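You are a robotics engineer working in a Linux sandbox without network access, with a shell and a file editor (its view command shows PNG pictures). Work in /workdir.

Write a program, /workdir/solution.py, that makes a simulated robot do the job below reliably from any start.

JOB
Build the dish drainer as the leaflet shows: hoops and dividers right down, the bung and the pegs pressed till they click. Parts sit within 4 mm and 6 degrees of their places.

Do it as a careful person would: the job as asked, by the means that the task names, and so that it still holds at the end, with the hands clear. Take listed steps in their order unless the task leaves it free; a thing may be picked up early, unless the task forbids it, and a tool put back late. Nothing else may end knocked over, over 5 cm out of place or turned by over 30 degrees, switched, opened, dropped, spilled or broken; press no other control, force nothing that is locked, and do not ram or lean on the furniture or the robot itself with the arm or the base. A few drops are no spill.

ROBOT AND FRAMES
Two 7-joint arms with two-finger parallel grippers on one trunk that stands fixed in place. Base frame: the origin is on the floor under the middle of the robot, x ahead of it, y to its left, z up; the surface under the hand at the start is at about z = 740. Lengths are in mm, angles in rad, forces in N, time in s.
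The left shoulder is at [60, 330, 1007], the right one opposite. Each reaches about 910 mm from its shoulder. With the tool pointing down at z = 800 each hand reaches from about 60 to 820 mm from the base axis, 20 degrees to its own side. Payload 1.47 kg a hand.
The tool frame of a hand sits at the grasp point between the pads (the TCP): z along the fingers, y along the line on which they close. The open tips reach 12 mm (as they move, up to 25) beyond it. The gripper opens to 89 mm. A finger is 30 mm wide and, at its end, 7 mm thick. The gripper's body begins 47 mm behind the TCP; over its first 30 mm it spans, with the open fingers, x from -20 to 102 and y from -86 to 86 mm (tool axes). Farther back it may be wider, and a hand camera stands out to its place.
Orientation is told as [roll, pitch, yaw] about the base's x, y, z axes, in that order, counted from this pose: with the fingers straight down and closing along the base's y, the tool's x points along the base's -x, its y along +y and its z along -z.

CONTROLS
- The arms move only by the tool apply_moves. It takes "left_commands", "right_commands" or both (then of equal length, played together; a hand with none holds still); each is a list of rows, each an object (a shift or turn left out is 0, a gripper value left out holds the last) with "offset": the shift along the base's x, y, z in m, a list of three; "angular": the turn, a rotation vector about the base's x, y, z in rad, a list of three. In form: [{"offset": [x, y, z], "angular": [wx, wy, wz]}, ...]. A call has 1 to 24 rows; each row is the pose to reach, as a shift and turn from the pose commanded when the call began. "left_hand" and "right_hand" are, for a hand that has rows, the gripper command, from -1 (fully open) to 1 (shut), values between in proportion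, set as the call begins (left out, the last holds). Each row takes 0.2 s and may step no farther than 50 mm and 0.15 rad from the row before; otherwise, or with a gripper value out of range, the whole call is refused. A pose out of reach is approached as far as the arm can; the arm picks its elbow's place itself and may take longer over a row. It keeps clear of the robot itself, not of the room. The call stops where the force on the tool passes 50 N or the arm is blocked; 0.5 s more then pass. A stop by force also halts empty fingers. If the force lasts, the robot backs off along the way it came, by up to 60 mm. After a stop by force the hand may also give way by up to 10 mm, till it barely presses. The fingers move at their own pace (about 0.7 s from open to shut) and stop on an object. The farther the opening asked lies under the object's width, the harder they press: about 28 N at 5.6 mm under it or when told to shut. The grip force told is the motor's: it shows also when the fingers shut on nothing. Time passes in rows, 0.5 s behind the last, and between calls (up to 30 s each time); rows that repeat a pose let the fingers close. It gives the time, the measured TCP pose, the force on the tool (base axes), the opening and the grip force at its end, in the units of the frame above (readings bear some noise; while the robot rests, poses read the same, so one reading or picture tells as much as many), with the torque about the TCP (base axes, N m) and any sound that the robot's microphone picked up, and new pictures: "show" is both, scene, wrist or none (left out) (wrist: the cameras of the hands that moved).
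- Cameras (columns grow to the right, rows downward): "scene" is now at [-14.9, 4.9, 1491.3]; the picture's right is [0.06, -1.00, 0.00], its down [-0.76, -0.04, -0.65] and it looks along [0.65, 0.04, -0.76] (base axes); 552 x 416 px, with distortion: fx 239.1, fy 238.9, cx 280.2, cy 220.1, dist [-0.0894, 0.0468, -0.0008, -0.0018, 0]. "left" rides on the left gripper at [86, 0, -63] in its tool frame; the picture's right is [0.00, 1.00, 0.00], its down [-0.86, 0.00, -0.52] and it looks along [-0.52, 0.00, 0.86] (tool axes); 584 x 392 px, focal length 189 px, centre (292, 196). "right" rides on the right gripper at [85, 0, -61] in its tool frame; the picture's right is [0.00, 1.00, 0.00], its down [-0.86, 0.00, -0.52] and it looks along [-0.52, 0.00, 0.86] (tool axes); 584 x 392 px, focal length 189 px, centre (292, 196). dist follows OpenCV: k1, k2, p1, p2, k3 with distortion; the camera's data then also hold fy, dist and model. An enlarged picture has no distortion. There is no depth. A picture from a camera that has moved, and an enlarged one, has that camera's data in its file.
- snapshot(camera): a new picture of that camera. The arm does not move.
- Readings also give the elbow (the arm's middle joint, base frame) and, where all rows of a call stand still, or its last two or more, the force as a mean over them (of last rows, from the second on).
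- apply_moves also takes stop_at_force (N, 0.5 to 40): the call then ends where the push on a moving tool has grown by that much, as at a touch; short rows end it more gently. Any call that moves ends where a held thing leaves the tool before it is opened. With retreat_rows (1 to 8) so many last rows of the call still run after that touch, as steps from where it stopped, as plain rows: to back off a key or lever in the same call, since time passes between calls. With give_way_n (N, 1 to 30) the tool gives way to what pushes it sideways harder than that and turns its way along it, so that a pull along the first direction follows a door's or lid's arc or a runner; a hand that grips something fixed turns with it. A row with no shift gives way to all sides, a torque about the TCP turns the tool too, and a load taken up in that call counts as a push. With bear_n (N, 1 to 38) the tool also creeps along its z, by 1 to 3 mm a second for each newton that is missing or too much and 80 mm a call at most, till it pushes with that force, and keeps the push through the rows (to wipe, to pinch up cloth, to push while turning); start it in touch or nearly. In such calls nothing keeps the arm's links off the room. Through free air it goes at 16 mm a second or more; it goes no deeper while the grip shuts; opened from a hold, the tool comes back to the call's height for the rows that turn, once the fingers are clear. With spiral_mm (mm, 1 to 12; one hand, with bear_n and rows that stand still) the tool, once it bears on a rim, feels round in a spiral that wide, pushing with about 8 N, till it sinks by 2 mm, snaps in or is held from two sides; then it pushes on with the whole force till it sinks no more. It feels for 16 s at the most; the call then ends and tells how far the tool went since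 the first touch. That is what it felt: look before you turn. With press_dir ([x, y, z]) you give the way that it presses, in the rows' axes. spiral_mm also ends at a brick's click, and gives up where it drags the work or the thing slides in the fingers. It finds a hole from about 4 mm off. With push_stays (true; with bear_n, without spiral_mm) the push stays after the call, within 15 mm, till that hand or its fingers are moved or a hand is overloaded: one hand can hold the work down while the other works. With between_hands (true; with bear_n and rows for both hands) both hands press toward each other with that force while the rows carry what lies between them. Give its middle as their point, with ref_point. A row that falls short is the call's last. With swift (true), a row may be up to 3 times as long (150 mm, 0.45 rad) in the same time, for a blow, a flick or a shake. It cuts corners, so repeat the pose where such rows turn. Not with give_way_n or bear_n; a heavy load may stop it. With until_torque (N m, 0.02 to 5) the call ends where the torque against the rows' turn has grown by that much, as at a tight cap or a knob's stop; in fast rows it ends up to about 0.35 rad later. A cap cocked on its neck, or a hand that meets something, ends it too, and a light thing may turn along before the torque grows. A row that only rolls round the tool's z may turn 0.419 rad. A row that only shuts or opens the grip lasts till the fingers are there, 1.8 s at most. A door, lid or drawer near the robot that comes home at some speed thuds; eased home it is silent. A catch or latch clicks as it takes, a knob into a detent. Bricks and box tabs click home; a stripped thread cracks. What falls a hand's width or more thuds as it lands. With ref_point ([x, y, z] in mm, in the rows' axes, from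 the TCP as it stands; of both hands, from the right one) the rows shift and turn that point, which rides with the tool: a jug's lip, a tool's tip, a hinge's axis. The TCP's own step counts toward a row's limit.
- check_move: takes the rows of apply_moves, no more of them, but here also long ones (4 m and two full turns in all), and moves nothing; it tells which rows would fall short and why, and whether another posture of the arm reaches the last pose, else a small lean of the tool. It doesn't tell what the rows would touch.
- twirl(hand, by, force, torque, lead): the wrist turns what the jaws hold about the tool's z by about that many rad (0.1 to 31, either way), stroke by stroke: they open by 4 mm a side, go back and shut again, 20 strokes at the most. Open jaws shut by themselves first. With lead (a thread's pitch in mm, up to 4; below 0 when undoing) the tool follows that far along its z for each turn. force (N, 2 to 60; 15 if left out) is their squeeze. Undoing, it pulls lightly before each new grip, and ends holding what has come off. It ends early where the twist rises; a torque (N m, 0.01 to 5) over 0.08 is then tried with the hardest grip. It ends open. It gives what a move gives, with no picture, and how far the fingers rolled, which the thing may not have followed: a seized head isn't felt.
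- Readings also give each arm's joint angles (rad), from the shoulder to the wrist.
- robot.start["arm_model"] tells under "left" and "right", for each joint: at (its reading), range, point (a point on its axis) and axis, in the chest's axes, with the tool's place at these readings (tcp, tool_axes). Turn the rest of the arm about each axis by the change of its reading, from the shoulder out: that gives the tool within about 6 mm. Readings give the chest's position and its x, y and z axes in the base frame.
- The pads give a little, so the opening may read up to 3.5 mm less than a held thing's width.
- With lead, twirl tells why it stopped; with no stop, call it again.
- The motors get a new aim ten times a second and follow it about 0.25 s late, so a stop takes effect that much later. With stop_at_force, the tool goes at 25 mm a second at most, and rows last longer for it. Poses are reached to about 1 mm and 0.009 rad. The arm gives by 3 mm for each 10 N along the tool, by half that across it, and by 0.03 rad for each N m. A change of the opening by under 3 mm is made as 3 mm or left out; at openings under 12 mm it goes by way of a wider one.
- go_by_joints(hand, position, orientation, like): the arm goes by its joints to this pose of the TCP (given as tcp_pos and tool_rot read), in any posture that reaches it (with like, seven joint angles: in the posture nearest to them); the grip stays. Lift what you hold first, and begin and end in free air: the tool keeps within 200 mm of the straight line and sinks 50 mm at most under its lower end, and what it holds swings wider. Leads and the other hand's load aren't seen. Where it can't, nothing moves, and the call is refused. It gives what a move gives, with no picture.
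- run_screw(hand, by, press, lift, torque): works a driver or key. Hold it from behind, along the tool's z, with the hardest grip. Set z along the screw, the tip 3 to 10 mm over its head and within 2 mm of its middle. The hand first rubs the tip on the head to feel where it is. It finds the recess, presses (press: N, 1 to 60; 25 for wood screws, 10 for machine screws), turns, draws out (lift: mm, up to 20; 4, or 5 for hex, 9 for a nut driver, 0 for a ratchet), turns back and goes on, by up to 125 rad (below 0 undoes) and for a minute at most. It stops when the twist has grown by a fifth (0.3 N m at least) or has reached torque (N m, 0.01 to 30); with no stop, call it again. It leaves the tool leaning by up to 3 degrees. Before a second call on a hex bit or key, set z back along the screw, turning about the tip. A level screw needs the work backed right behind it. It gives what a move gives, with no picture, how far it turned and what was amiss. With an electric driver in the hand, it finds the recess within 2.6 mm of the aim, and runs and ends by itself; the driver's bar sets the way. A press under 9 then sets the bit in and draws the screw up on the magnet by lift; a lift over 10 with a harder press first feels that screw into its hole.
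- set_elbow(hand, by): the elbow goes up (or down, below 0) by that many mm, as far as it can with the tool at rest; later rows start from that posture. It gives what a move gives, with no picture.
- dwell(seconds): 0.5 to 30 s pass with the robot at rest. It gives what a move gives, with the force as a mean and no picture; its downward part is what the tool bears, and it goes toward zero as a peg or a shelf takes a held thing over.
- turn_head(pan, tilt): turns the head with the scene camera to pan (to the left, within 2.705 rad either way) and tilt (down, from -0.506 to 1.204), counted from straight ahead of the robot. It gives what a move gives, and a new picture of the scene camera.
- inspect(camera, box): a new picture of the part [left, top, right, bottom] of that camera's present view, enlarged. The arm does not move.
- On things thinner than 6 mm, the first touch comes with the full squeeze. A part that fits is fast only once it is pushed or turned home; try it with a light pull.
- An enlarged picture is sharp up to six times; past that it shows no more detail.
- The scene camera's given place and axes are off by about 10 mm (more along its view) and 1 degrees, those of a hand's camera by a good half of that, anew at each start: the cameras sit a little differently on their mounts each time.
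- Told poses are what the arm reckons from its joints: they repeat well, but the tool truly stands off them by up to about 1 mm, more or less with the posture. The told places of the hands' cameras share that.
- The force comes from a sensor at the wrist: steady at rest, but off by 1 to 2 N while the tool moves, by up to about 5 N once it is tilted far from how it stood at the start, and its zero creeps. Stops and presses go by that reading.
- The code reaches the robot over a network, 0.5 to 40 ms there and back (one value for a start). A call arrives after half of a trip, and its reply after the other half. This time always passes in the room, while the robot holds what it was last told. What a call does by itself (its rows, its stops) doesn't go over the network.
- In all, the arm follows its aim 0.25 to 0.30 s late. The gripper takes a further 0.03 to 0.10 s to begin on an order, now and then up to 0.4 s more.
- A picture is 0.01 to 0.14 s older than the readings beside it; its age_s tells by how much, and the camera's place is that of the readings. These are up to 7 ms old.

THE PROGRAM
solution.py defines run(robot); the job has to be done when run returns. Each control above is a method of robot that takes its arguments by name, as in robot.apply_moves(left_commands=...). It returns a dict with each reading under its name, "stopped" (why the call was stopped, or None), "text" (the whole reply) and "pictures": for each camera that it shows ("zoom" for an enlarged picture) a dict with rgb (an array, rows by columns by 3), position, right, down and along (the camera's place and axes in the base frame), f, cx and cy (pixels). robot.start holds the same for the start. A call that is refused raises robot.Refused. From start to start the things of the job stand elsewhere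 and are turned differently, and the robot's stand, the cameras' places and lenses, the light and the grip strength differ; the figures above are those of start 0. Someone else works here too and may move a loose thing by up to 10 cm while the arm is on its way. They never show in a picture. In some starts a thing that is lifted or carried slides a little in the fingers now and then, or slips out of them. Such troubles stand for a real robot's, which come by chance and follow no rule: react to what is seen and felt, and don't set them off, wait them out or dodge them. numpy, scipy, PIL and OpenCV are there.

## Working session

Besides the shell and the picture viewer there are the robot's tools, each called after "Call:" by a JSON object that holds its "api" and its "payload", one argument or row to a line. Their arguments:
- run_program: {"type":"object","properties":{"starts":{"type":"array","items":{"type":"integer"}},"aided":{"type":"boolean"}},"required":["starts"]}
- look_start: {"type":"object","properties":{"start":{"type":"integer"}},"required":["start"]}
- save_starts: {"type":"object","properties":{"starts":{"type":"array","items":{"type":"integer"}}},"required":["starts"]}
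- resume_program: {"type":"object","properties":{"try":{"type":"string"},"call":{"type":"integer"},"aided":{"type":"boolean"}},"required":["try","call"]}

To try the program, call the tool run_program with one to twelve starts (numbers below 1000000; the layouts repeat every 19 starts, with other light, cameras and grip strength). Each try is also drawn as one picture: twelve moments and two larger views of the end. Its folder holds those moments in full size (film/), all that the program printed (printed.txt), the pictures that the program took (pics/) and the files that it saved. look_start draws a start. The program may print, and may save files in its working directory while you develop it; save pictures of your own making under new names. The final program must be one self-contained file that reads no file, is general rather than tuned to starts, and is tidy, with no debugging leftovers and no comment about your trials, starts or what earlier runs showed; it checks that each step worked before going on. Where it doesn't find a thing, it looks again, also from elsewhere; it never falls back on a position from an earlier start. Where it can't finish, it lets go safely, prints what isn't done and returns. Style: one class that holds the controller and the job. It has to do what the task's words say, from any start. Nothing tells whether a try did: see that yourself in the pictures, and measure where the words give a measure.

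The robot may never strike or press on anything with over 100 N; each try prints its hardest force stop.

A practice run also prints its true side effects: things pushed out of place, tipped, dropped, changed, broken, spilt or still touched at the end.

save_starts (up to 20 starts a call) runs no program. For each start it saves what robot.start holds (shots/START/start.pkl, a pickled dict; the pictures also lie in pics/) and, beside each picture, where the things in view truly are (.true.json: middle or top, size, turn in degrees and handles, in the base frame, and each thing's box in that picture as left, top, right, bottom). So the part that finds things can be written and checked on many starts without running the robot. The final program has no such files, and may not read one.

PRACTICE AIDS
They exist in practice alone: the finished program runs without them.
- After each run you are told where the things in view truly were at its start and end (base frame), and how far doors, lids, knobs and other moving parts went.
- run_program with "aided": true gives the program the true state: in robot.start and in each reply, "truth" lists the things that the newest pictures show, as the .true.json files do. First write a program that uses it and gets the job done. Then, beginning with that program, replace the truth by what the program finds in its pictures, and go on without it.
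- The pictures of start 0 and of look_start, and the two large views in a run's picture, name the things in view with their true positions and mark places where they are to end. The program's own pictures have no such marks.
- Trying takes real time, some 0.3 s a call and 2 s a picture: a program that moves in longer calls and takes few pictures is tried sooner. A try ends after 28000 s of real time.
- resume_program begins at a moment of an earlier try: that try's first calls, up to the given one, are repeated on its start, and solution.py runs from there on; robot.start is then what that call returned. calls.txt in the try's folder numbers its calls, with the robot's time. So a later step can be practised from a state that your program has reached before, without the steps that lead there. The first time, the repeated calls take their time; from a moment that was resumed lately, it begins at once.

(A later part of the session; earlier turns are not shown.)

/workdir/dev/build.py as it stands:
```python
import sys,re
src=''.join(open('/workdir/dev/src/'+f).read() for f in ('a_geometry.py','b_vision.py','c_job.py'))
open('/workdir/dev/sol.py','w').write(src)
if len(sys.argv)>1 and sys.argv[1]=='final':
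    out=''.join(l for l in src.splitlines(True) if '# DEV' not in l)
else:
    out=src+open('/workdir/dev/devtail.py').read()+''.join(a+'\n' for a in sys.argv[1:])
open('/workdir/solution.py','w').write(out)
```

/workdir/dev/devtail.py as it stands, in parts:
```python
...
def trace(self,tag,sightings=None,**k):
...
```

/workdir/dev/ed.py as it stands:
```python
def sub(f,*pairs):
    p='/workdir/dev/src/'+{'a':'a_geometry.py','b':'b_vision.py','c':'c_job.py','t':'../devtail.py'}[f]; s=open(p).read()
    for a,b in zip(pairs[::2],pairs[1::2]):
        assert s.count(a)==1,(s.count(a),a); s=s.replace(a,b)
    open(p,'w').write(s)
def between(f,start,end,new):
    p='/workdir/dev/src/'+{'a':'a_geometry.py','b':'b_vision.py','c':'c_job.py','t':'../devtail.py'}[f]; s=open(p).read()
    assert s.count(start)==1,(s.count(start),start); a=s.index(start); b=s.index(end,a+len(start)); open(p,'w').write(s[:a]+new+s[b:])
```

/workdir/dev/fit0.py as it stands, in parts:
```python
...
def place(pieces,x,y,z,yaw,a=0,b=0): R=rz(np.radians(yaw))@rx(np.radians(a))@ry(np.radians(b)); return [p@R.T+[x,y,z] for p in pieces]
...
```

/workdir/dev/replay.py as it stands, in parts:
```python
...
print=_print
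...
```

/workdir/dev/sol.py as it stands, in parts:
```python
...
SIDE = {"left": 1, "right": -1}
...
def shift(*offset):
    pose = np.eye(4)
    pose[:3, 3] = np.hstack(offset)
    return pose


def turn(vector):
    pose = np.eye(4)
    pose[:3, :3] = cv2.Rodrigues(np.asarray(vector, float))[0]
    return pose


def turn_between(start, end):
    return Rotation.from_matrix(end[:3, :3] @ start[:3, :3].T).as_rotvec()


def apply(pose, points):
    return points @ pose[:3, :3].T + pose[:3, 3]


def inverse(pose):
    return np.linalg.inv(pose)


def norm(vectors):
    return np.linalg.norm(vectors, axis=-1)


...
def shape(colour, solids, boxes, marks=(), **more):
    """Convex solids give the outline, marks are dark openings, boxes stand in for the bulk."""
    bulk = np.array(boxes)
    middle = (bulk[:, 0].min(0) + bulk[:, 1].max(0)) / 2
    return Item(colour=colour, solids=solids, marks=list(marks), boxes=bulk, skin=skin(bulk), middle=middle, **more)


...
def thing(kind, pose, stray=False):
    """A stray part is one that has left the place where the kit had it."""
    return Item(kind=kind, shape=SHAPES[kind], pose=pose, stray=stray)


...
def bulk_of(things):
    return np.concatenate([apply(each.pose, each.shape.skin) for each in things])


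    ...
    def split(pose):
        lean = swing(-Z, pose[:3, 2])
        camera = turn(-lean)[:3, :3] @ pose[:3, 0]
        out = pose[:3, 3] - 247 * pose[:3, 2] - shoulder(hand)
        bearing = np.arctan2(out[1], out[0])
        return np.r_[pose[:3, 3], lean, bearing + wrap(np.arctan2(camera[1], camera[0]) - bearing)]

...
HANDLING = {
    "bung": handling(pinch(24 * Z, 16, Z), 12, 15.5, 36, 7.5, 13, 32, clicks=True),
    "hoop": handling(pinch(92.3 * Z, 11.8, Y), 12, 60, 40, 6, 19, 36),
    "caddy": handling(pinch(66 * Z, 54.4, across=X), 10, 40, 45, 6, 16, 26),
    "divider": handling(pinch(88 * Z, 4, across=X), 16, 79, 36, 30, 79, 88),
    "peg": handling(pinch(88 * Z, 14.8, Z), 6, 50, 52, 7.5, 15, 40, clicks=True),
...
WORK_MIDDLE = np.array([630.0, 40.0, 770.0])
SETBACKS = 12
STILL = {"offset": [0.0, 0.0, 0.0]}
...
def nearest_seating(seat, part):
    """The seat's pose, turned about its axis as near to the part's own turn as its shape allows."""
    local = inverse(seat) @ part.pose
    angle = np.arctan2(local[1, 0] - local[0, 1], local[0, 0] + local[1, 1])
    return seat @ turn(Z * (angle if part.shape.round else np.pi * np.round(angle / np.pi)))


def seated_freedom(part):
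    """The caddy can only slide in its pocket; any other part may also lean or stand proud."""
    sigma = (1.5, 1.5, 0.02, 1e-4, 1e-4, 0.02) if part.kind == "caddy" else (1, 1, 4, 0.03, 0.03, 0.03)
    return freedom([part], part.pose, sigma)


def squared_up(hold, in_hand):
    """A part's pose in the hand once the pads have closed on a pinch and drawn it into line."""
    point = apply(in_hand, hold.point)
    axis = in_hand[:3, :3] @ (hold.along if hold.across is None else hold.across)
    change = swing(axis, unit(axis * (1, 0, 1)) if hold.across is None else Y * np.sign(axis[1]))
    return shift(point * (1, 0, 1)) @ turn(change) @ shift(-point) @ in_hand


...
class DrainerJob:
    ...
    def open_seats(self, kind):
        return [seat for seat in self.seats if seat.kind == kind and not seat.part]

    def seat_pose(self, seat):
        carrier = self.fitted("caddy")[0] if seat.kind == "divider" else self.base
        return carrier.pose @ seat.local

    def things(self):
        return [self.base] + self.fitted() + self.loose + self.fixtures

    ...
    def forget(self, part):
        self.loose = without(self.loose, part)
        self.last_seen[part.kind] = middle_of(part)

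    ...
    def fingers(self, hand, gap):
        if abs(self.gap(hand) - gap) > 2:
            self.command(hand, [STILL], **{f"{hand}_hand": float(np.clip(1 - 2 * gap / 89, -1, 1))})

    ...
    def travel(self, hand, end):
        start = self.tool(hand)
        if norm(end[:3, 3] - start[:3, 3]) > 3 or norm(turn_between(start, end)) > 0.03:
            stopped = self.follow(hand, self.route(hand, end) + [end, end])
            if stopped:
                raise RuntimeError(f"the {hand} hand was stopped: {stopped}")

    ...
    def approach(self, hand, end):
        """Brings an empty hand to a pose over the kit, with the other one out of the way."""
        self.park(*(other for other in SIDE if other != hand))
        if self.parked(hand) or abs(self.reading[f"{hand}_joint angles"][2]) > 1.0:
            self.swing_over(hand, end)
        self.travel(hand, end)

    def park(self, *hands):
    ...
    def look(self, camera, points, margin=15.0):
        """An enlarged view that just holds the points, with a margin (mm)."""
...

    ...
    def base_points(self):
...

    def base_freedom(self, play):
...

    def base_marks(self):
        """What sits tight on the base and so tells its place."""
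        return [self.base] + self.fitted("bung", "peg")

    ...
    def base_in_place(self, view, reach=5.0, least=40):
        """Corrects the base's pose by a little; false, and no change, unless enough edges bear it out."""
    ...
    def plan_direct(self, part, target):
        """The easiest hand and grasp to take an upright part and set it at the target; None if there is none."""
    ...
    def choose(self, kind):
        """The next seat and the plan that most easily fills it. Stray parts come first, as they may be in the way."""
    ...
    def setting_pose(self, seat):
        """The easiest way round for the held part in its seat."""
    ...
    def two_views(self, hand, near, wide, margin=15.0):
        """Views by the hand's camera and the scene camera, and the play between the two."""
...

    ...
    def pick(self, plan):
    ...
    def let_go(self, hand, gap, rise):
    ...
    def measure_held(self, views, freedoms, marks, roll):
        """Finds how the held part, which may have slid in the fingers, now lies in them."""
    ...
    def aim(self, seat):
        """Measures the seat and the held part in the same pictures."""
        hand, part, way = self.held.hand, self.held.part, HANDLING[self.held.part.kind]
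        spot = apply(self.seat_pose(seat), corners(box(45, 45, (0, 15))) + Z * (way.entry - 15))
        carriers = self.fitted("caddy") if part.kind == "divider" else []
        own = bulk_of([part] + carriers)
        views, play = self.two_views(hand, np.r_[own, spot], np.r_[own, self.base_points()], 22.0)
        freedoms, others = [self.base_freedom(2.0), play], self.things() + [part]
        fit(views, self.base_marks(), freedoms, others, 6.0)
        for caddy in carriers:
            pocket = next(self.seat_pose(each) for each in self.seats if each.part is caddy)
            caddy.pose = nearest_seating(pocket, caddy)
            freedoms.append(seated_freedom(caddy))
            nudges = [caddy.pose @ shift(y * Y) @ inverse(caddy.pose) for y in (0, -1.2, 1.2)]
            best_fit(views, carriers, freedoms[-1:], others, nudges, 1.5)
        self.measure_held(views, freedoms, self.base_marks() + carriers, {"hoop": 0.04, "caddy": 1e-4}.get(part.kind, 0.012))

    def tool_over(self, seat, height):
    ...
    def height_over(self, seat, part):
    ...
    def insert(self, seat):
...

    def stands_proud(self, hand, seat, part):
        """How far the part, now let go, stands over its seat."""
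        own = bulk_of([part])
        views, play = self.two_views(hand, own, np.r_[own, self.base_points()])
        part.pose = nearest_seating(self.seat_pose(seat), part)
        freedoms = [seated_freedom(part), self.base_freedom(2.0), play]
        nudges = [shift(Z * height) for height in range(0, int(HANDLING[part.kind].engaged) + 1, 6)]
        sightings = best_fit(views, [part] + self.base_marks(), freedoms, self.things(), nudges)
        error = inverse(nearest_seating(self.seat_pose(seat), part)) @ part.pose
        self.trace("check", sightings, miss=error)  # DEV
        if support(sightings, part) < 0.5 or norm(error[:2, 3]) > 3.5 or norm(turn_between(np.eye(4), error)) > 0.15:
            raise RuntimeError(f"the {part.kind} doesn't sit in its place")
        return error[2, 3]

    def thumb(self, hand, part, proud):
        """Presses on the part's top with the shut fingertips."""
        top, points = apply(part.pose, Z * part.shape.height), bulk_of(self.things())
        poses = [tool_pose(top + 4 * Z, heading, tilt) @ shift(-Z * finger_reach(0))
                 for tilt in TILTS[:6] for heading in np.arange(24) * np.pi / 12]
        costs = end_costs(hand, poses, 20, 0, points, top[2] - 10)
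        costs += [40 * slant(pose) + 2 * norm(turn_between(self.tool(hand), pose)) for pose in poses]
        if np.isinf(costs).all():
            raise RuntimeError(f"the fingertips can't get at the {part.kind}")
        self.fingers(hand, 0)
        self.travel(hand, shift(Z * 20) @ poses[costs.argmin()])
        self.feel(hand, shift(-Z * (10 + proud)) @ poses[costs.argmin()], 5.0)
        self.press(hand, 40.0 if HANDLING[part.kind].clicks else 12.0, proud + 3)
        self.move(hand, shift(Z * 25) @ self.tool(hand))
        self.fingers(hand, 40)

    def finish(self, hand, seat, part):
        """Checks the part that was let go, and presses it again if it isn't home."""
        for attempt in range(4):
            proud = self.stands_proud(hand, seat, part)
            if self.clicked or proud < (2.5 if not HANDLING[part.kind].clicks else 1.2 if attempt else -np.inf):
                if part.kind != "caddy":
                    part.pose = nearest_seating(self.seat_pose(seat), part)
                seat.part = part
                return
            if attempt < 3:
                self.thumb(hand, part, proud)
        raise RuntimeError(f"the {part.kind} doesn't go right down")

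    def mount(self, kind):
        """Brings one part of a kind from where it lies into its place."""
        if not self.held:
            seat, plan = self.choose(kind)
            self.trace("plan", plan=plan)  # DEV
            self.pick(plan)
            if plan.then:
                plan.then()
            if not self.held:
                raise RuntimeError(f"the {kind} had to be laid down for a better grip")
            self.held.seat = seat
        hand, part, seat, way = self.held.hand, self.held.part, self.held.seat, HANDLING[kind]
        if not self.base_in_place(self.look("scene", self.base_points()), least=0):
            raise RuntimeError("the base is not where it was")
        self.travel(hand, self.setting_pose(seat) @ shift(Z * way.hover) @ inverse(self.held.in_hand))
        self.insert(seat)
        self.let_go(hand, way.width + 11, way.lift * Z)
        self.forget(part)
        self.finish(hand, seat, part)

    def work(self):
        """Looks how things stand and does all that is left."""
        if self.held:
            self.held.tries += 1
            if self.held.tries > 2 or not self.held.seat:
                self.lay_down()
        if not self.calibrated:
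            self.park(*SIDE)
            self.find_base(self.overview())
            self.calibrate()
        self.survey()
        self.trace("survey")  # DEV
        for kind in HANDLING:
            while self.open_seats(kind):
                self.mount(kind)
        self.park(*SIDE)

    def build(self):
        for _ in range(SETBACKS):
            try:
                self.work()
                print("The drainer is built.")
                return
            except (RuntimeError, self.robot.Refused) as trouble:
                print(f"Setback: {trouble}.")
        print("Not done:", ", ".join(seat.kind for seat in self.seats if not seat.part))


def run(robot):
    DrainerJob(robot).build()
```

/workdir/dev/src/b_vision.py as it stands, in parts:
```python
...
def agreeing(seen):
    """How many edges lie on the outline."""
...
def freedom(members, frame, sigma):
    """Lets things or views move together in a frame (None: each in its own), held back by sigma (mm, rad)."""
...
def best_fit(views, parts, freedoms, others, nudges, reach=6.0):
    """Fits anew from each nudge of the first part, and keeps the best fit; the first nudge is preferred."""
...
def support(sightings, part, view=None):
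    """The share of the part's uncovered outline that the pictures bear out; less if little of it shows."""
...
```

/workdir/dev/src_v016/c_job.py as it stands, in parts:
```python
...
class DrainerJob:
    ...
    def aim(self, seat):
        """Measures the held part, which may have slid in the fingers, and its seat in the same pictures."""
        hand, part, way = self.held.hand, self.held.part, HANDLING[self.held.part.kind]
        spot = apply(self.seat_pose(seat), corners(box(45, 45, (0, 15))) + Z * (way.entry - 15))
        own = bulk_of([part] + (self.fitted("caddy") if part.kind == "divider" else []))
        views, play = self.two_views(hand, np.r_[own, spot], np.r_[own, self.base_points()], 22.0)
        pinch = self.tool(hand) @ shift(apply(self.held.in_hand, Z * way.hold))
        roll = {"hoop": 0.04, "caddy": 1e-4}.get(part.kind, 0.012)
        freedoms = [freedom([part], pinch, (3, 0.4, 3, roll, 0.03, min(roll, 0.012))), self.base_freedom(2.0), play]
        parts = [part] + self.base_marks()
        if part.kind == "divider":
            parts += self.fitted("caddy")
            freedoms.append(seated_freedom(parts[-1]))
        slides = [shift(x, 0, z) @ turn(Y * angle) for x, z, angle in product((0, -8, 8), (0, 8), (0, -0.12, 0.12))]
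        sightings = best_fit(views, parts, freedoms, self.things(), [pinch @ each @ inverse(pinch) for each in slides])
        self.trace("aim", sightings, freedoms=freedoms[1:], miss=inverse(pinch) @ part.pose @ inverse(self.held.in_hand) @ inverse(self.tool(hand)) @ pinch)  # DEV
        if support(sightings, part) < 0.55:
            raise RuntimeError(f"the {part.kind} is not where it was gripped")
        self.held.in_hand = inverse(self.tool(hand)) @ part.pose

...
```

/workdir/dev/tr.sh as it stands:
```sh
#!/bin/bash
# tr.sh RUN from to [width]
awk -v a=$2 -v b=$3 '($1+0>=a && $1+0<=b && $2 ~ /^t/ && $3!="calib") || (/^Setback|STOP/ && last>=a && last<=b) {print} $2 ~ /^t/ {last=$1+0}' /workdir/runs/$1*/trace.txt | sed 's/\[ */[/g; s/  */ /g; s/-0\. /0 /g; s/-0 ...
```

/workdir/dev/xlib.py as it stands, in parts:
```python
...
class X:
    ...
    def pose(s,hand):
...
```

```bash
cd /workdir/dev && cp src_v019/b_vision.py src/b_vision.py && python3 - <<'E'
from ed import *
between('c',"def seated_freedom(part):","def squared_up",'''def mishaps(kind):
    """Shifts and turns by which a part may stand off its seat, after the one that leaves it in place."""
    ways = [shift(Z * height) for height in range(0, int(HANDLING[kind].entry), 6)][:5]
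    if kind == "caddy":
        on_rim = [shift(0, y, 6.5) @ turn(X * 0.125) for y in (3, 12)] + [shift(5, 0, 6.5) @ turn(-Y * 0.24)]
        ways += on_rim + [turn(Z * np.pi) @ way @ turn(Z * np.pi) for way in on_rim]
    return ways


''')
sub('c','''            freedoms.append(seated_freedom(caddy))
''','''            freedoms.append(freedom([caddy], caddy.pose, (1.5, 1.5, 0.02, 1e-4, 1e-4, 0.02)))
''','''        self.measure_held(views, freedoms, self.base_marks() + carriers, {"hoop": 0.04, "caddy": 1e-4}.get(part.kind, 0.012))
''','''        roll = {"hoop": 0.04, "caddy": 1e-4}.get(part.kind, 0.012)
        self.measure_held(views, freedoms, self.base_marks() + carriers, roll)
''')
between('c',"    def stands_proud(self","    def thumb(",'''    def stands_in(self, seat, part):
        """Whether a part stands in line in a seat, though maybe not right down."""
        error = inverse(nearest_seating(self.seat_pose(seat), part)) @ part.pose
        askew, deep = (0.07, 4) if part.kind == "caddy" else (0.15, HANDLING[part.kind].entry - 2)
        aside = norm(apply(error, part.shape.middle)[:2])
        return aside < 4.5 and norm(turn_between(np.eye(4), error)) < askew and error[2, 3] < deep

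    def stands_proud(self, hand, seat, part):
        """How far the part, now let go, stands over its seat."""
        own = bulk_of([part])
        views, play = self.two_views(hand, own, np.r_[own, self.base_points()])
        part.pose = nearest_seating(self.seat_pose(seat), part)
        freedoms = [freedom([part], part.pose, (1.5, 1.5, 4, 0.03, 0.03, 0.03)), self.base_freedom(2.0), play]
        nudges = [part.pose @ way @ inverse(part.pose) for way in mishaps(part.kind)]
        sightings = best_fit(views, [part] + self.base_marks(), freedoms, self.things(), nudges)
        self.trace("check", sightings, miss=inverse(nearest_seating(self.seat_pose(seat), part)) @ part.pose)  # DEV
        if support(sightings, part) < 0.5:
            raise RuntimeError(f"the {part.kind} is not to be seen in its place")
        if not self.stands_in(seat, part):
            self.loose.append(thing(part.kind, part.pose, stray=True))
            raise RuntimeError(f"the {part.kind} doesn't sit in its place")
        return self.height_over(seat, part)

''')
between('c',"    def finish(self","    def work(",'''    def finish(self, hand, seat, part):
        """Checks the part that was let go, and presses it again if it isn't home."""
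        self.forget(part)
        for attempt in range(4):
            proud = self.stands_proud(hand, seat, part)
            if HANDLING[part.kind].clicks:
                home = self.clicked or attempt and proud < 1.2
            else:
                home = proud < 2.5 or part.kind == "caddy"
            if home:
                seat.part = thing(part.kind, nearest_seating(self.seat_pose(seat), part))
                return
            if attempt < 3:
                self.thumb(hand, part, proud)
        raise RuntimeError(f"the {part.kind} doesn't go right down")

    def settle(self, seat, part):
        """Sees a part home that was found standing in a seat."""
        plan = self.plan_direct(part, self.seat_pose(seat))
        if not plan:
            raise RuntimeError(f"no hand can get at the {part.kind}")
        self.fingers(plan.hand, plan.gap)
        self.approach(plan.hand, shift(Z * plan.lift) @ part.pose @ plan.grasp)
        self.clicked = False
        self.finish(plan.hand, seat, part)

    def fetch(self, kind):
        """Brings a loose part into a hand, held so that it can be set."""
        seat, plan = self.choose(kind)
        self.trace("plan", plan=plan)  # DEV
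        self.pick(plan)
        if plan.then:
            plan.then()
        if not self.held:
            raise RuntimeError(f"the {kind} had to be laid down for a better grip")
        self.held.seat = seat

    def mount(self, kind):
        """Brings one part of a kind from where it lies into its place."""
        if not self.held:
            for seat, part in product(self.open_seats(kind), self.loose):
                if part.kind == kind and self.stands_in(seat, part):
                    return self.settle(seat, part)
            self.fetch(kind)
        hand, part, seat, way = self.held.hand, self.held.part, self.held.seat, HANDLING[kind]
        if not self.base_in_place(self.look("scene", self.base_points()), least=0):
            raise RuntimeError("the base is not where it was")
        self.travel(hand, self.setting_pose(seat) @ shift(Z * way.hover) @ inverse(self.held.in_hand))
        self.insert(seat)
        self.let_go(hand, way.width + 11, way.lift * Z)
        return self.finish(hand, seat, part)

''')
between('c',"    def build(self):","\n\ndef run(",'''    def withdraw(self):
        """Lays down what is held and takes the hands clear."""
        for step in [self.lay_down] * bool(self.held) + [lambda: self.park(*SIDE)]:
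            try:
                step()
            except (RuntimeError, self.robot.Refused) as trouble:
                print(f"While withdrawing: {trouble}.")

    def build(self):
        for _ in range(SETBACKS):
            try:
                self.work()
                print("The drainer is built.")
                return
            except (RuntimeError, self.robot.Refused) as trouble:
                print(f"Setback: {trouble}.")
        self.withdraw()
        print("Not done:", ", ".join(seat.kind for seat in self.seats if not seat.part) or "taking the hands clear")
''')
sub('c',"SETBACKS = 12","SETBACKS = 16")
E
cd .. && python3 dev/build.py && python3 - <<'E'
exec(open('/workdir/dev/replay.py').read().split("if __name__")[0])
cases=pickle.load(open('/tmp/cadset.pkl','rb'))
for k,c in enumerate(cases):
    if c.tag!='check': continue
    part=thing('caddy',c.pose); play=freedom(c.views[1:],None,(.7,.7,.7,1e-4,1e-4,1e-4))
    S=best_fit(c.views,[part],[freedom([part], part.pose, (1.5, 1.5, 4, 0.03, 0.03, 0.03)),play],c.others,[c.pose@w@inverse(c.pose) for w in mishaps('caddy')])
    e=inverse(c.pose)@part.pose
    print(c.run,e[:3,3],np.degrees(turn_between(np.eye(4),e)),apply(e,part.shape.middle),[f'{agreeing(s)}/{s.shown}' for s in S])
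E
```

```text
014_start23 [ 0.1  0.9 -0.2] [-0.1 -0.1  0. ] [ 0.   1.  39.8] ['188/198', '109/121']
015_start23 [0.4 2.3 0.3] [ 1.  -0.5 -0.1] [ 0.1  1.5 40.3] ['183/198', '115/131']
016_start38 [-0.9 -0.5 -0.8] [-0.  -0.1 -0. ] [-1.  -0.5 39.2] ['168/198', '91/133']
016_start39 [ -1.1 -13.2   5.2] [-9.3  0.2  0.2] [-0.9 -6.8 44.6] ['197/203', '66/67']
016_start43 [-0.7 -0.5 -1.1] [-0.1  0.1 -0.1] [-0.6 -0.5 38.9] ['195/202', '82/92']
016_start44 [ 0.9 -2.4  1.5] [-1.1  0.1 -0.1] [ 1.  -1.6 41.5] ['176/203', '139/149']
016_start45 [-0.1  0.5  0.2] [ 0.1 -0.1 -0.5] [-0.2  0.5 40.2] ['188/200', '119/137']
```

Call:
{"api": "run_program", "payload": {
  "starts": [46,43]
}}

```text
start 46: the program ran to its end; ended at 470 s after 344 calls; force stops 0; side effects: none; picture: runs/020_start46/film.png
truly, at the start (base frame, mm): drainer base middle [631.0, -46.0, 769.0], turned 93.0 degrees; plate hoop middle [671.0, 176.0, 802.0], turned -91.0 degrees; plate hoop middle [672.0, 219.0, 802.0], turned -91.0 degrees; plate hoop middle [673.0, 262.0, 802.0], turned -91.0 degrees; plate hoop middle [673.0, 305.0, 802.0], turned -91.0 degrees; plate hoop middle [674.0, 348.0, 802.0], turned -91.0 degrees; flatware caddy middle [636.0, -474.0, 788.0], turned 36.0 degrees; caddy divider middle [517.0, 204.0, 800.0], turned -91.0 degrees; caddy divider middle [518.0, 284.0, 800.0], turned -91.0 degrees; glass peg middle [494.0, -226.0, 803.0], turned -91.0 degrees; glass peg middle [494.0, -284.0, 803.0], turned -91.0 degrees; glass peg middle [493.0, -342.0, 803.0], turned -91.0 degrees; glass peg middle [492.0, -400.0, 803.0], turned -91.0 degrees; drain bung middle [614.0, -337.0, 767.0], turned 70.0 degrees; beige kit board middle [598.0, -27.0, 758.0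], turned -91.0 degrees
truly, at the end (base frame, mm): drainer base middle [632.0, -46.0, 769.0], turned 93.0 degrees; plate hoop middle [597.0, -166.0, 808.0], turned -87.0 degrees; plate hoop middle [594.0, -132.0, 808.0], turned -87.0 degrees; plate hoop middle [592.0, -98.0, 808.0], turned -87.0 degrees; plate hoop middle [591.0, -64.0, 808.0], turned -87.0 degrees; plate hoop middle [588.0, -30.0, 808.0], turned -87.0 degrees; flatware caddy middle [585.0, 51.0, 814.0], turned 93.0 degrees; caddy divider middle [602.0, 52.0, 826.0], turned -87.0 degrees; caddy divider middle [567.0, 51.0, 826.0], turned -87.0 degrees; glass peg middle [697.0, 32.0, 826.0], turned -60.0 degrees; glass peg middle [701.0, -32.0, 826.0], turned -123.0 degrees; glass peg middle [704.0, -96.0, 826.0], turned -79.0 degrees; glass peg middle [708.0, -160.0, 826.0], turned -72.0 degrees; drain bung middle [694.0, 80.0, 779.0], turned 110.0 degrees
The drainer is built.
calls 344 real 748 cpu 33

start 43: the program ran to its end; ended at 487 s after 362 calls; force stops 0; side effects: none; picture: runs/020_start43/film.png
truly, at the start (base frame, mm): drainer base middle [628.0, 53.0, 769.0], turned 81.0 degrees; plate hoop middle [659.0, 248.0, 802.0], turned -90.0 degrees; plate hoop middle [659.0, 291.0, 802.0], turned -90.0 degrees; plate hoop middle [659.0, 334.0, 802.0], turned -90.0 degrees; plate hoop middle [659.0, 377.0, 802.0], turned -90.0 degrees; plate hoop middle [659.0, 420.0, 802.0], turned -90.0 degrees; flatware caddy middle [696.0, -190.0, 792.0], turned -63.0 degrees; caddy divider middle [504.0, 273.0, 800.0], turned -90.0 degrees; caddy divider middle [504.0, 353.0, 800.0], turned -90.0 degrees; glass peg middle [487.0, -157.0, 803.0], turned -90.0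 degrees; glass peg middle [487.0, -215.0, 803.0], turned -90.0 degrees; glass peg middle [487.0, -273.0, 803.0], turned -90.0 degrees; glass peg middle [487.0, -331.0, 803.0], turned -90.0 degrees; drain bung middle [594.0, -293.0, 767.0], turned -66.0 degrees; beige kit board middle [588.0, 43.0, 758.0], turned -90.0 degrees
truly, at the end (base frame, mm): drainer base middle [628.0, 53.0, 769.0], turned 81.0 degrees; plate hoop middle [569.0, -57.0, 808.0], turned -99.0 degrees; plate hoop middle [573.0, -23.0, 808.0], turned -99.0 degrees; plate hoop middle [579.0, 10.0, 808.0], turned -99.0 degrees; plate hoop middle [584.0, 44.0, 808.0], turned -99.0 degrees; plate hoop middle [589.0, 77.0, 808.0], turned -99.0 degrees; flatware caddy middle [602.0, 158.0, 814.0], turned -99.0 degrees; caddy divider middle [619.0, 155.0, 826.0], turned -100.0 degrees; caddy divider middle [584.0, 160.0, 826.0], turned -99.0 degrees; glass peg middle [708.0, 116.0, 826.0], turned -53.0 degrees; glass peg middle [699.0, 52.0, 826.0], turned -68.0 degrees; glass peg middle [689.0, -11.0, 826.0], turned -134.0 degrees; glass peg middle [680.0, -74.0, 826.0], turned -73.0 degrees; drain bung middle [716.0, 163.0, 779.0], turned -97.0 degrees
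The drainer is built.
calls 362 real 810 cpu 35
```

```bash
cd /workdir && bash dev/tr.sh 020_start46 30 80 170; echo ...; bash dev/tr.sh 020_start43 240 400 170
```

```text
31 t54 survey base [632.1 -46.7 773.6] 93.3 cad[632 -471 792] bun[613 -337 767] n13
31 t54 plan bung right tilt 15 cost 28 q4 2.16 q7 -0.4
36 t61 look r:bun 49/50 s:bun 46/47 at [614.2 -338.2 766.9] d [1. -1.6 -0.4] up [1. 0 100.]
39 t65 grip p [609. -338.9 795. ] F [0. 0. 0.2] gap 15.6 g 27.9 
44 t72 aim r:bun 14/22 r:bas 23/23 s:bun 24/24 s:bas 300/300 [0. -1. 0.][0. 0 0.] [-0.2 -0.7 0.3] miss [0.4 -0.2 -0.4] [-0.2 0.2 -0.1]
45 t74 line miss [0.3 0.6 0 ] [0. 0. 0.]
46 t75 down h 8.7 p [692. 74.9 815.1] F [-0.6 -0.3 0.5] gap 16.0 g 28.1 
47 t77 press p [691.6 74.4 813.4] F [-1.6 -0.6 10.2] gap 16.0 g 28.0 
48 t79 press p [691.7 74.5 813.5] F [2.2 1.9 2.3] gap 16.0 g 28.0 
48 t79 down h 7.1 p [691.7 74.5 813.5] F [2.2 1.9 2.3] gap 16.0 g 28.0 
49 t80 press miss [0. 0. -2.5] [0. 0. 0.] p [691.7 74.5 813.5] F [0.8 1. 4.8] gap 16.0 g 28.3 
50 t81 press miss [0. 0. -5.] [0. 0. 0.] p [691.7 74.5 813.5] F [-1.3 -0.3 8.2] gap 16.0 g 27.9 
51 t82 press miss [0. 0. -7.5] [0. 0 0] p [691.7 74.5 813.4] F [-2.9 -1.4 10.6] gap 16.0 g 28.1 
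52 t82 press miss [-1.6 -1.1 -11.9] [0.3 -0.5 0 ] p [691.4 74.3 812.9] F [-1.3 -0.9 14.6] gap 16.0 g 28.2 
53 t83 press miss [-3. -2.1 -16.5] [0.4 -0.1 0 ] p [691.9 74.3 811.8] F [0.9 1.4 16.5] gap 16.0 g 28.2 
54 t84 press miss [-4.6 -2.8 -21.8] [-0.2 -0.1 -0.2] p [692. 74.7 811.5] F [2.5 1.8 20. ] gap 16.0 g 28.0 
55 t85 press miss [-6. -3.8 -27.4] [-0.1 0.2 0.3] p [691.9 74.2 810.6] F [1.2 1.1 25.4] gap 16.0 g 27.8 
56 t85 press miss [-7.7 -4.6 -32.7] [-0.5 0. -0.1] p [691.8 73.9 806.2] F [6.1 3.6 24.2] gap 16.0 g 27.8 snap
57 t87 press miss [0.1 -0.6 -7.3] [-0.5 0 -0.1] p [691.7 73.9 806.3] F [2.6 2. 2.5] gap 16.0 g 27.8 
61 t90 check r:bun 51/51 r:bas 0/0 s:bun 36/36 s:bas 281/281 miss [0.3 -0.2 0.2] [0.3 -1.3 0 ]
61 t90 plan hoop left tilt 15 cost 26 q4 1.80 q7 0.3
68 t103 look l:hoo 144/152 s:hoo 155/155 at [671.8 176.4 800.5] d [0.2 0.4 -0.1] up [0 0 100.]
71 t108 grip p [669.2 176.6 856.3] F [-0.7 0. 0.4] gap 12.1 g 27.7 
76 t114 aim l:hoo 67/82 l:bas 198/198 s:hoo 117/119 s:bas 201/201 [0.5 0 -0.2][0 0. 0] [-0.5 0.1 0.3] miss [-0.1 0.4 -4. ] [0.2 0.8 0. ]
77 t116 line miss [0. -0.1 0 ] [0. 0. 0.]
78 t117 down h 14.6 p [595.5 -166.8 873.1] F [-1.2 -0.2 -0.4] gap 11.6 g 27.6 
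79 t120 press p [595.7 -168. 858.6] F [-2. -0.1 8.9] gap 11.6 g 28.2 
80 t122 press p [595.6 -167.1 858.6] F [0.4 -1.1 2.5] gap 11.6 g 28.1 
80 t122 down h 0.1 p [595.6 -167.1 858.6] F [0.4 -1.1 2.5] gap 11.6 g 28.1 
...
240 t336 down h 0.4 p [584.8 160.9 882.7] F [0.3 -0.1 0.5] gap 4.1 g 25.8 
241 t338 press p [585.5 160.7 882.7] F [-1.7 1.3 11.6] gap 4.1 g 26.0 
242 t341 press p [583.5 161.2 882.6] F [1.4 0. 2.6] gap 4.1 g 25.7 
242 t341 down h 0.3 p [583.5 161.2 882.6] F [1.4 0. 2.6] gap 4.1 g 25.7 
246 t342 check l:div 32/33 l:bas 22/22 s:div 10/10 s:bas 99/99 miss [0.7 -0.6 0.3] [-0.2 -0.3 0. ]
246 t342 plan peg left tilt 0 cost 11 q4 1.35 q7 -0.7
251 t352 look l:peg 68/78 s:peg 75/75 at [487.8 -156.3 803.8] d [0.9 -0.1 0 ] up [0 0 100.]
254 t357 grip p [487.2 -156.7 845.9] F [0.3 -0.2 0.4] gap 15.0 g 28.0 
259 t365 aim l:peg 72/79 l:bas 38/38 s:peg 58/59 s:bas 99/99 [0. -0.2 0. ][0. 0 0] [0.2 0.2 0.1] miss [1.7 -0.6 0.3] [-0.4 -1.1 0. ]
260 t367 line miss [0.6 -0.1 0 ] [0. 0. 0.]
261 t368 down h 5.2 p [706.9 116.5 873.3] F [1.8 -0.9 -3.9] gap 15.0 g 28.0 
261 t368 down h 5.2 p [706.9 116.5 873.3] F [1.8 -0.9 -3.9] gap 15.0 g 28.0 
262 t369 press miss [0. 0. -2.5] [-0.1 0.1 0.1] p [706.9 116.5 873.3] F [0. -0.3 -2.6] gap 15.0 g 28.0 
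263 t370 press miss [0. 0. -5.] [0 0.1 0.1] p [707. 116.4 873.3] F [-1.1 0.1 2.9] gap 15.0 g 27.7 
264 t370 press miss [-1. 0.4 -8. ] [-0.1 -0.1 0.1] p [706.7 116.4 873.3] F [-1.4 0.5 6. ] gap 15.0 g 27.8 
265 t371 press miss [-2.3 1.2 -12. ] [-0.2 -0.4 -0.5] p [706.3 116.8 873.2] F [-2.2 0.3 9.8] gap 15.0 g 27.5 
266 t372 press miss [-3.7 1.7 -16.4] [0. -0.7 0.1] p [705.8 116.3 872.5] F [-1.5 0.1 13.5] gap 15.0 g 28.1 
267 t373 press miss [-4.8 2.6 -20.9] [-0.2 0. 0.2] p [706.8 116.8 871.7] F [1.6 -0.5 17.1] gap 15.0 g 27.9 
268 t373 press miss [-5.9 3. -25.5] [0.3 -0.1 0.3] p [706.5 116.2 867.9] F [2.4 -1.5 17.1] gap 15.0 g 28.5 snap
269 t375 press miss [-0.4 -0.3 -5.4] [0.3 -0.1 0.3] p [706.4 116.2 868. ] F [1.2 -0.4 -4.7] gap 15.0 g 27.8 
273 t377 check l:peg 61/79 l:bas 0/0 s:peg 98/98 s:bas 75/76 miss [0.1 -0.2 0.2] [-1.3 -0.7 0. ]
273 t377 plan peg left tilt 8 cost 13 q4 1.24 q7 -0.7
277 t383 look l:peg 56/71 s:peg 81/83 at [487.5 -214.4 803.8] d [0.8 -0.2 0. ] up [0. 0 100.]
280 t387 grip p [486.9 -213.4 845.5] F [0. -0.3 0.3] gap 15.0 g 28.2 
285 t396 aim l:peg 58/59 l:bas 34/35 s:peg 58/58 s:bas 76/76 [-0.1 -0.5 0.1][-0.1 0.1 0.1] [0.3 -0.2 0.5] miss [0.3 0 -0.1] [0.1 0 0.1]
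286 t397 line miss [0 -1.1 0 ] [0. 0. 0.]
287 t398 line miss [0.2 0.9 0 ] [0. 0. 0.]
289 t400 down h 8.4 p [698.6 53.3 875.8] F [0.3 -0.5 -0.6] gap 15.0 g 27.6 
290 t402 press p [699.5 53.1 873.3] F [-1. 1.1 10.6] gap 15.0 g 27.6 
291 t404 press p [698.9 53.4 873.3] F [0.9 -0.3 2.9] gap 15.0 g 27.6 
291 t404 down h 5.9 p [698.9 53.4 873.3] F [0.9 -0.3 2.9] gap 15.0 g 27.6 
292 t405 press miss [0. 0. -2.5] [0. 0. 0.] p [698.9 53.4 873.3] F [0. 0.1 5.4] gap 15.0 g 28.0 
293 t406 press miss [0. 0. -5.] [0. 0. 0.] p [699. 53.3 873.3] F [-1.2 0.8 8.8] gap 15.0 g 27.6 
294 t407 press miss [0. 0. -7.5] [0 0.1 0 ] p [699.1 53.3 873.3] F [-2. 1.2 11. ] gap 15.0 g 27.8 
295 t408 press miss [-1.1 0.6 -12. ] [-0.2 -0.3 0. ] p [699. 53.6 872.7] F [-2.6 0.8 15.3] gap 15.0 g 27.9 
296 t408 press miss [-2.7 1. -16.6] [-0.1 -0.5 0.1] p [698.6 53.1 872.1] F [-2.4 0.6 19. ] gap 15.0 g 27.3 
297 t409 press miss [-4.1 1.7 -21.4] [0 -0.4 0.2] p [698.5 53.1 871.4] F [-0.4 -0.1 22.5] gap 15.0 g 28.3 
298 t410 press miss [-5.2 2.5 -26.3] [-0.2 -0.1 -0.1] p [698.5 53.6 867. ] F [-0.4 -0.9 23.3] gap 15.0 g 27.5 snap
299 t411 press miss [-0.4 0.2 -6.3] [-0.2 -0.2 -0.2] p [698.2 53.7 867. ] F [1.3 -0.9 2.8] gap 15.0 g 27.9 
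303 t413 check l:peg 45/70 l:bas 0/0 s:peg 80/80 s:bas 63/63 miss [0.2 -0.2 0 ] [0.1 0. 0 ]
303 t413 plan peg right tilt 8 cost 14 q4 2.37 q7 -1.6
310 t425 look r:peg 54/64 s:peg 80/80 at [487.3 -275.7 803.8] d [0.9 -3.6 0. ] up [0 0. 100.]
313 t429 grip p [487.1 -275.7 846.8] F [0.4 0. 0.2] gap 15.0 g 27.9 
318 t437 aim r:peg 50/62 r:bas 20/20 s:peg 56/58 s:bas 63/63 [0 -0.1 -0.1][0. 0 0.1] [-0.1 0. 0.6] miss [3. 0 0.2] [-0.4 0.2 -0.1]
319 t439 line miss [-0.5 -0.2 0 ] [0. 0. 0.]
320 t440 down h 8.0 p [687.3 -12.9 876.8] F [1.3 0.2 -0.4] gap 15.0 g 28.0 
321 t442 press p [688. -11.7 874.3] F [-0.2 -0.8 10.3] gap 15.0 g 27.5 
322 t445 press p [687.6 -12.9 874.2] F [1.6 0.7 3.3] gap 15.0 g 27.6 
322 t445 down h 5.4 p [687.6 -12.9 874.2] F [1.6 0.7 3.3] gap 15.0 g 27.6 
323 t445 press miss [0. 0. -2.5] [0 0 0] p [687.5 -12.8 874.1] F [0.8 -0.3 5.7] gap 15.0 g 28.4 
324 t446 press miss [0. 0. -5.] [-0.1 0 0 ] p [687.6 -12.7 874.1] F [-0.1 -0.8 8.2] gap 15.0 g 27.8 
325 t447 press miss [0. 0. -7.5] [-0.1 0 0 ] p [687.7 -12.6 874.1] F [-1.1 -1.4 11.8] gap 15.0 g 27.9 
326 t448 press miss [-1. -1. -11.9] [0.2 -0.2 0 ] p [687.3 -13. 873.5] F [-0.8 -0.4 14.5] gap 15.0 g 27.6 
327 t448 press miss [-1.8 -1.7 -16.8] [0.3 -0.3 0 ] p [687.3 -13.1 872.9] F [-2.1 -0.9 19.6] gap 15.0 g 28.2 
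328 t449 press miss [-3.1 -2.4 -21.6] [0.1 -0.5 0. ] p [687.3 -12.7 872.2] F [-1.1 -0.2 23.6] gap 15.0 g 27.7 
329 t450 press miss [-4.3 -3.4 -26.4] [0.2 -0.1 0 ] p [687.6 -13. 868.1] F [0.6 0.4 23. ] gap 15.0 g 28.3 snap
330 t451 press miss [0. -0.1 -6.1] [0.4 -0.2 0. ] p [687.2 -13.4 868.1] F [1.9 0.2 2.8] gap 15.0 g 27.4 
334 t454 check r:peg 26/71 r:bas 9/9 s:peg 81/81 s:bas 40/40 miss [-0.5 -0.5 0.5] [-0.4 0.8 0. ]
334 t454 plan peg right tilt 0 cost 6 q4 2.37 q7 -1.1
338 t459 look r:peg 72/78 s:peg 85/85 at [487. -330.3 803.8] d [0.8 -0.2 0. ] up [0 0 100.]
341 t463 grip p [486.4 -330.1 845.6] F [0.3 0. 0.4] gap 15.0 g 28.2 
346 t469 aim r:peg 54/67 r:bas 15/15 s:peg 57/57 s:bas 40/40 [0 -1. 0][0. 0 0.] [-0.1 -0.4 1.9] miss [0.2 0 -0.5] [-0.4 -0.1 0. ]
347 t471 line miss [-0.6 -0.3 0 ] [0. 0. 0.]
348 t472 down h 6.2 p [679.9 -74.8 873.7] F [1.3 0.3 -3.7] gap 15.0 g 28.4 
348 t472 down h 6.2 p [679.9 -74.8 873.7] F [1.3 0.3 -3.7] gap 15.0 g 28.4 
349 t473 press miss [0. 0. -2.5] [-0.1 0.1 0. ] p [680. -74.7 873.7] F [0.1 -0.3 -1. ] gap 15.0 g 27.6 
350 t474 press miss [0. 0. -5.] [-0.1 0.1 0. ] p [680.1 -74.7 873.7] F [-0.7 -0.7 3. ] gap 15.0 g 28.1 
351 t475 press miss [-0.9 -0.4 -8. ] [-0.1 0. 0. ] p [679.8 -74.6 873.7] F [-0.8 -0.9 6.4] gap 15.0 g 27.4 
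352 t475 press miss [-1.8 -1.2 -12. ] [0.4 -0.4 -0.1] p [679.2 -75.5 873.2] F [-0.9 -1.1 9.6] gap 15.0 g 27.5 
353 t476 press miss [-2.5 -1.4 -16.3] [0.2 -0.3 0.4] p [679.5 -75.1 872.2] F [-1.6 -0.8 13.9] gap 15.0 g 27.9 
354 t477 press miss [-3.6 -1.9 -20.5] [0.3 -0.2 -0.1] p [679.9 -74.9 871.6] F [-0.7 -0.6 17.3] gap 15.0 g 28.2 
355 t478 press miss [-5. -2.5 -24.8] [-0.1 -0.1 -0.2] p [679.7 -74.3 867.1] F [1.9 0.6 16.2] gap 15.0 g 28.6 snap
356 t479 press miss [-0.2 0.5 -6.6] [-0.3 -0.1 -0.2] p [679.6 -74.2 867.2] F [1.8 0.4 -3.5] gap 15.0 g 27.5 
360 t481 check r:peg 56/67 r:bas 0/0 s:peg 78/78 s:bas 29/29 miss [0.8 -0.2 -1.9] [0.2 0.1 0. ]
```

Call:
{"api": "run_program", "payload": {
  "starts": [39,40,41,38]
}}

```text
start 39: the program ran to its end; ended at 552 s after 400 calls; force stops 0; side effects: none; picture: runs/021_start39/film.png
truly, at the start (base frame, mm): drainer base middle [679.0, 78.0, 769.0], turned -89.0 degrees; plate hoop middle [757.0, 283.0, 802.0], turned -89.0 degrees; plate hoop middle [756.0, 326.0, 802.0], turned -89.0 degrees; plate hoop middle [756.0, 369.0, 802.0], turned -89.0 degrees; plate hoop middle [756.0, 412.0, 802.0], turned -89.0 degrees; plate hoop middle [755.0, 455.0, 802.0], turned -89.0 degrees; flatware caddy middle [829.0, -231.0, 792.0], turned 49.0 degrees; caddy divider middle [602.0, 307.0, 800.0], turned -89.0 degrees; caddy divider middle [601.0, 387.0, 800.0], turned -89.0 degrees; glass peg middle [591.0, -123.0, 803.0], turned -89.0 degrees; glass peg middle [591.0, -181.0, 803.0], turned -89.0 degrees; glass peg middle [592.0, -239.0, 803.0], turned -89.0 degrees; glass peg middle [593.0, -297.0, 803.0], turned -89.0 degrees; drain bung middle [695.0, -236.0, 767.0], turned 96.0 degrees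; beige kit board middle [689.0, 78.0, 758.0], turned -89.0 degrees
truly, at the end (base frame, mm): drainer base middle [679.0, 78.0, 769.0], turned -89.0 degrees; plate hoop middle [721.0, 60.0, 808.0], turned -90.0 degrees; plate hoop middle [720.0, 94.0, 808.0], turned -89.0 degrees; plate hoop middle [720.0, 128.0, 808.0], turned -90.0 degrees; plate hoop middle [720.0, 162.0, 808.0], turned -89.0 degrees; plate hoop middle [719.0, 197.0, 808.0], turned -89.0 degrees; flatware caddy middle [722.0, -23.0, 814.0], turned 91.0 degrees; caddy divider middle [739.0, -22.0, 826.0], turned -89.0 degrees; caddy divider middle [704.0, -23.0, 826.0], turned -89.0 degrees; glass peg middle [608.0, 195.0, 826.0], turned -59.0 degrees; glass peg middle [609.0, 131.0, 826.0], turned -118.0 degrees; glass peg middle [609.0, 67.0, 826.0], turned -73.0 degrees; glass peg middle [609.0, 3.0, 826.0], turned -58.0 degrees; drain bung middle [610.0, -45.0, 779.0], turned 97.0 degrees
Setback: the bung is not where it was.
Setback: the caddy doesn't sit in its place.
The drainer is built.
calls 400 real 909 cpu 44

start 40: the program ran to its end; ended at 539 s after 389 calls; force stops 0; side effects: none; picture: runs/021_start40/film.png
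truly, at the start (base frame, mm): drainer base middle [624.0, 38.0, 769.0], turned 91.0 degrees; plate hoop middle [676.0, 260.0, 802.0], turned -91.0 degrees; plate hoop middle [677.0, 303.0, 802.0], turned -91.0 degrees; plate hoop middle [678.0, 346.0, 802.0], turned -91.0 degrees; plate hoop middle [679.0, 389.0, 802.0], turned -91.0 degrees; plate hoop middle [680.0, 432.0, 802.0], turned -91.0 degrees; flatware caddy middle [740.0, -246.0, 792.0], turned -119.0 degrees; caddy divider middle [522.0, 288.0, 800.0], turned -91.0 degrees; caddy divider middle [524.0, 368.0, 800.0], turned -91.0 degrees; glass peg middle [498.0, -141.0, 803.0], turned -91.0 degrees; glass peg middle [497.0, -199.0, 803.0], turned -91.0 degrees; glass peg middle [495.0, -257.0, 803.0], turned -91.0 degrees; glass peg middle [494.0, -315.0, 803.0], turned -91.0 degrees; drain bung middle [608.0, -333.0, 767.0], turned -137.0 degrees; beige kit board middle [602.0, 56.0, 758.0], turned -91.0 degrees
truly, at the end (base frame, mm): drainer base middle [624.0, 38.0, 769.0], turned 91.0 degrees; plate hoop middle [584.0, -81.0, 808.0], turned -89.0 degrees; plate hoop middle [583.0, -46.0, 808.0], turned -89.0 degrees; plate hoop middle [583.0, -12.0, 808.0], turned -89.0 degrees; plate hoop middle [582.0, 21.0, 808.0], turned -89.0 degrees; plate hoop middle [581.0, 55.0, 808.0], turned -88.0 degrees; flatware caddy middle [579.0, 136.0, 814.0], turned -89.0 degrees; caddy divider middle [597.0, 137.0, 826.0], turned -89.0 degrees; caddy divider middle [562.0, 136.0, 826.0], turned -89.0 degrees; glass peg middle [692.0, 114.0, 826.0], turned -70.0 degrees; glass peg middle [694.0, 49.0, 826.0], turned -76.0 degrees; glass peg middle [695.0, -15.0, 826.0], turned -143.0 degrees; glass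 peg middle [696.0, -79.0, 826.0], turned -80.0 degrees; drain bung middle [691.0, 161.0, 779.0], turned -150.0 degrees
  STOP 155 stopped in row 12 (left hand): the held thing left the tool; the commanded pose is now the measured one
Setback: the hoop slipped out of the fingers.
The drainer is built.
calls 389 real 853 cpu 42

start 41: the program ran to its end; ended at 434 s after 336 calls; force stops 0; side effects: none; picture: runs/021_start41/film.png
truly, at the start (base frame, mm): drainer base middle [571.0, 39.0, 769.0], turned -86.0 degrees; plate hoop middle [637.0, 249.0, 802.0], turned -86.0 degrees; plate hoop middle [634.0, 292.0, 802.0], turned -86.0 degrees; plate hoop middle [631.0, 335.0, 802.0], turned -86.0 degrees; plate hoop middle [628.0, 378.0, 802.0], turned -86.0 degrees; plate hoop middle [625.0, 421.0, 802.0], turned -86.0 degrees; flatware caddy middle [749.0, -248.0, 792.0], turned 14.0 degrees; caddy divider middle [481.0, 264.0, 800.0], turned -86.0 degrees; caddy divider middle [475.0, 343.0, 800.0], turned -86.0 degrees; glass peg middle [495.0, -166.0, 803.0], turned -86.0 degrees; glass peg middle [499.0, -224.0, 803.0], turned -86.0 degrees; glass peg middle [503.0, -282.0, 803.0], turned -86.0 degrees; glass peg middle [507.0, -340.0, 803.0], turned -86.0 degrees; drain bung middle [668.0, -356.0, 767.0], turned 169.0 degrees; beige kit board middle [581.0, 40.0, 758.0], turned -86.0 degrees
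truly, at the end (base frame, mm): drainer base middle [571.0, 39.0, 769.0], turned -86.0 degrees; plate hoop middle [614.0, 24.0, 808.0], turned -86.0 degrees; plate hoop middle [612.0, 58.0, 808.0], turned -86.0 degrees; plate hoop middle [609.0, 92.0, 808.0], turned -86.0 degrees; plate hoop middle [607.0, 126.0, 808.0], turned -86.0 degrees; plate hoop middle [604.0, 160.0, 808.0], turned -86.0 degrees; flatware caddy middle [620.0, -58.0, 814.0], turned 94.0 degrees; caddy divider middle [637.0, -57.0, 826.0], turned -86.0 degrees; caddy divider middle [602.0, -59.0, 826.0], turned -86.0 degrees; glass peg middle [493.0, 152.0, 826.0], turned -67.0 degrees; glass peg middle [497.0, 88.0, 827.0], turned -63.0 degrees; glass peg middle [502.0, 24.0, 826.0], turned -65.0 degrees; glass peg middle [506.0, -40.0, 826.0], turned -55.0 degrees; drain bung middle [510.0, -87.0, 779.0], turned 169.0 degrees
The drainer is built.
calls 336 real 728 cpu 31

start 38: the program ran to its end; ended at 484 s after 362 calls; force stops 0; side effects: none; picture: runs/021_start38/film.png
truly, at the start (base frame, mm): drainer base middle [588.0, 60.0, 769.0], turned -170.0 degrees; plate hoop middle [680.0, 308.0, 802.0], turned -90.0 degrees; plate hoop middle [679.0, 351.0, 802.0], turned -90.0 degrees; plate hoop middle [679.0, 394.0, 802.0], turned -90.0 degrees; plate hoop middle [679.0, 437.0, 802.0], turned -90.0 degrees; plate hoop middle [679.0, 480.0, 802.0], turned -90.0 degrees; flatware caddy middle [592.0, -233.0, 792.0], turned 26.0 degrees; caddy divider middle [524.0, 332.0, 800.0], turned -90.0 degrees; caddy divider middle [524.0, 412.0, 800.0], turned -90.0 degrees; glass peg middle [511.0, -98.0, 803.0], turned -90.0 degrees; glass peg middle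 [511.0, -156.0, 803.0], turned -90.0 degrees; glass peg middle [512.0, -214.0, 803.0], turned -90.0 degrees; glass peg middle [512.0, -272.0, 803.0], turned -90.0 degrees; drain bung middle [704.0, -247.0, 767.0], turned 45.0 degrees; beige kit board middle [610.0, 103.0, 758.0], turned -90.0 degrees
truly, at the end (base frame, mm): drainer base middle [587.0, 59.0, 769.0], turned -169.0 degrees; plate hoop middle [711.0, 40.0, 808.0], turned -170.0 degrees; plate hoop middle [677.0, 34.0, 808.0], turned -169.0 degrees; plate hoop middle [643.0, 27.0, 808.0], turned -169.0 degrees; plate hoop middle [611.0, 21.0, 808.0], turned -170.0 degrees; plate hoop middle [576.0, 15.0, 808.0], turned -169.0 degrees; flatware caddy middle [495.0, 0.0, 814.0], turned 11.0 degrees; caddy divider middle [498.0, -17.0, 826.0], turned -169.0 degrees; caddy divider middle [491.0, 17.0, 826.0], turned -169.0 degrees; glass peg middle [690.0, 150.0, 826.0], turned -61.0 degrees; glass peg middle [627.0, 138.0, 826.0], turned -1.0 degrees; glass peg middle [562.0, 126.0, 826.0], turned -6.0 degrees; glass peg middle [499.0, 114.0, 826.0], turned -53.0 degrees; drain bung middle [454.0, 106.0, 780.0], turned 67.0 degrees
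The drainer is built.
calls 362 real 828 cpu 35
```

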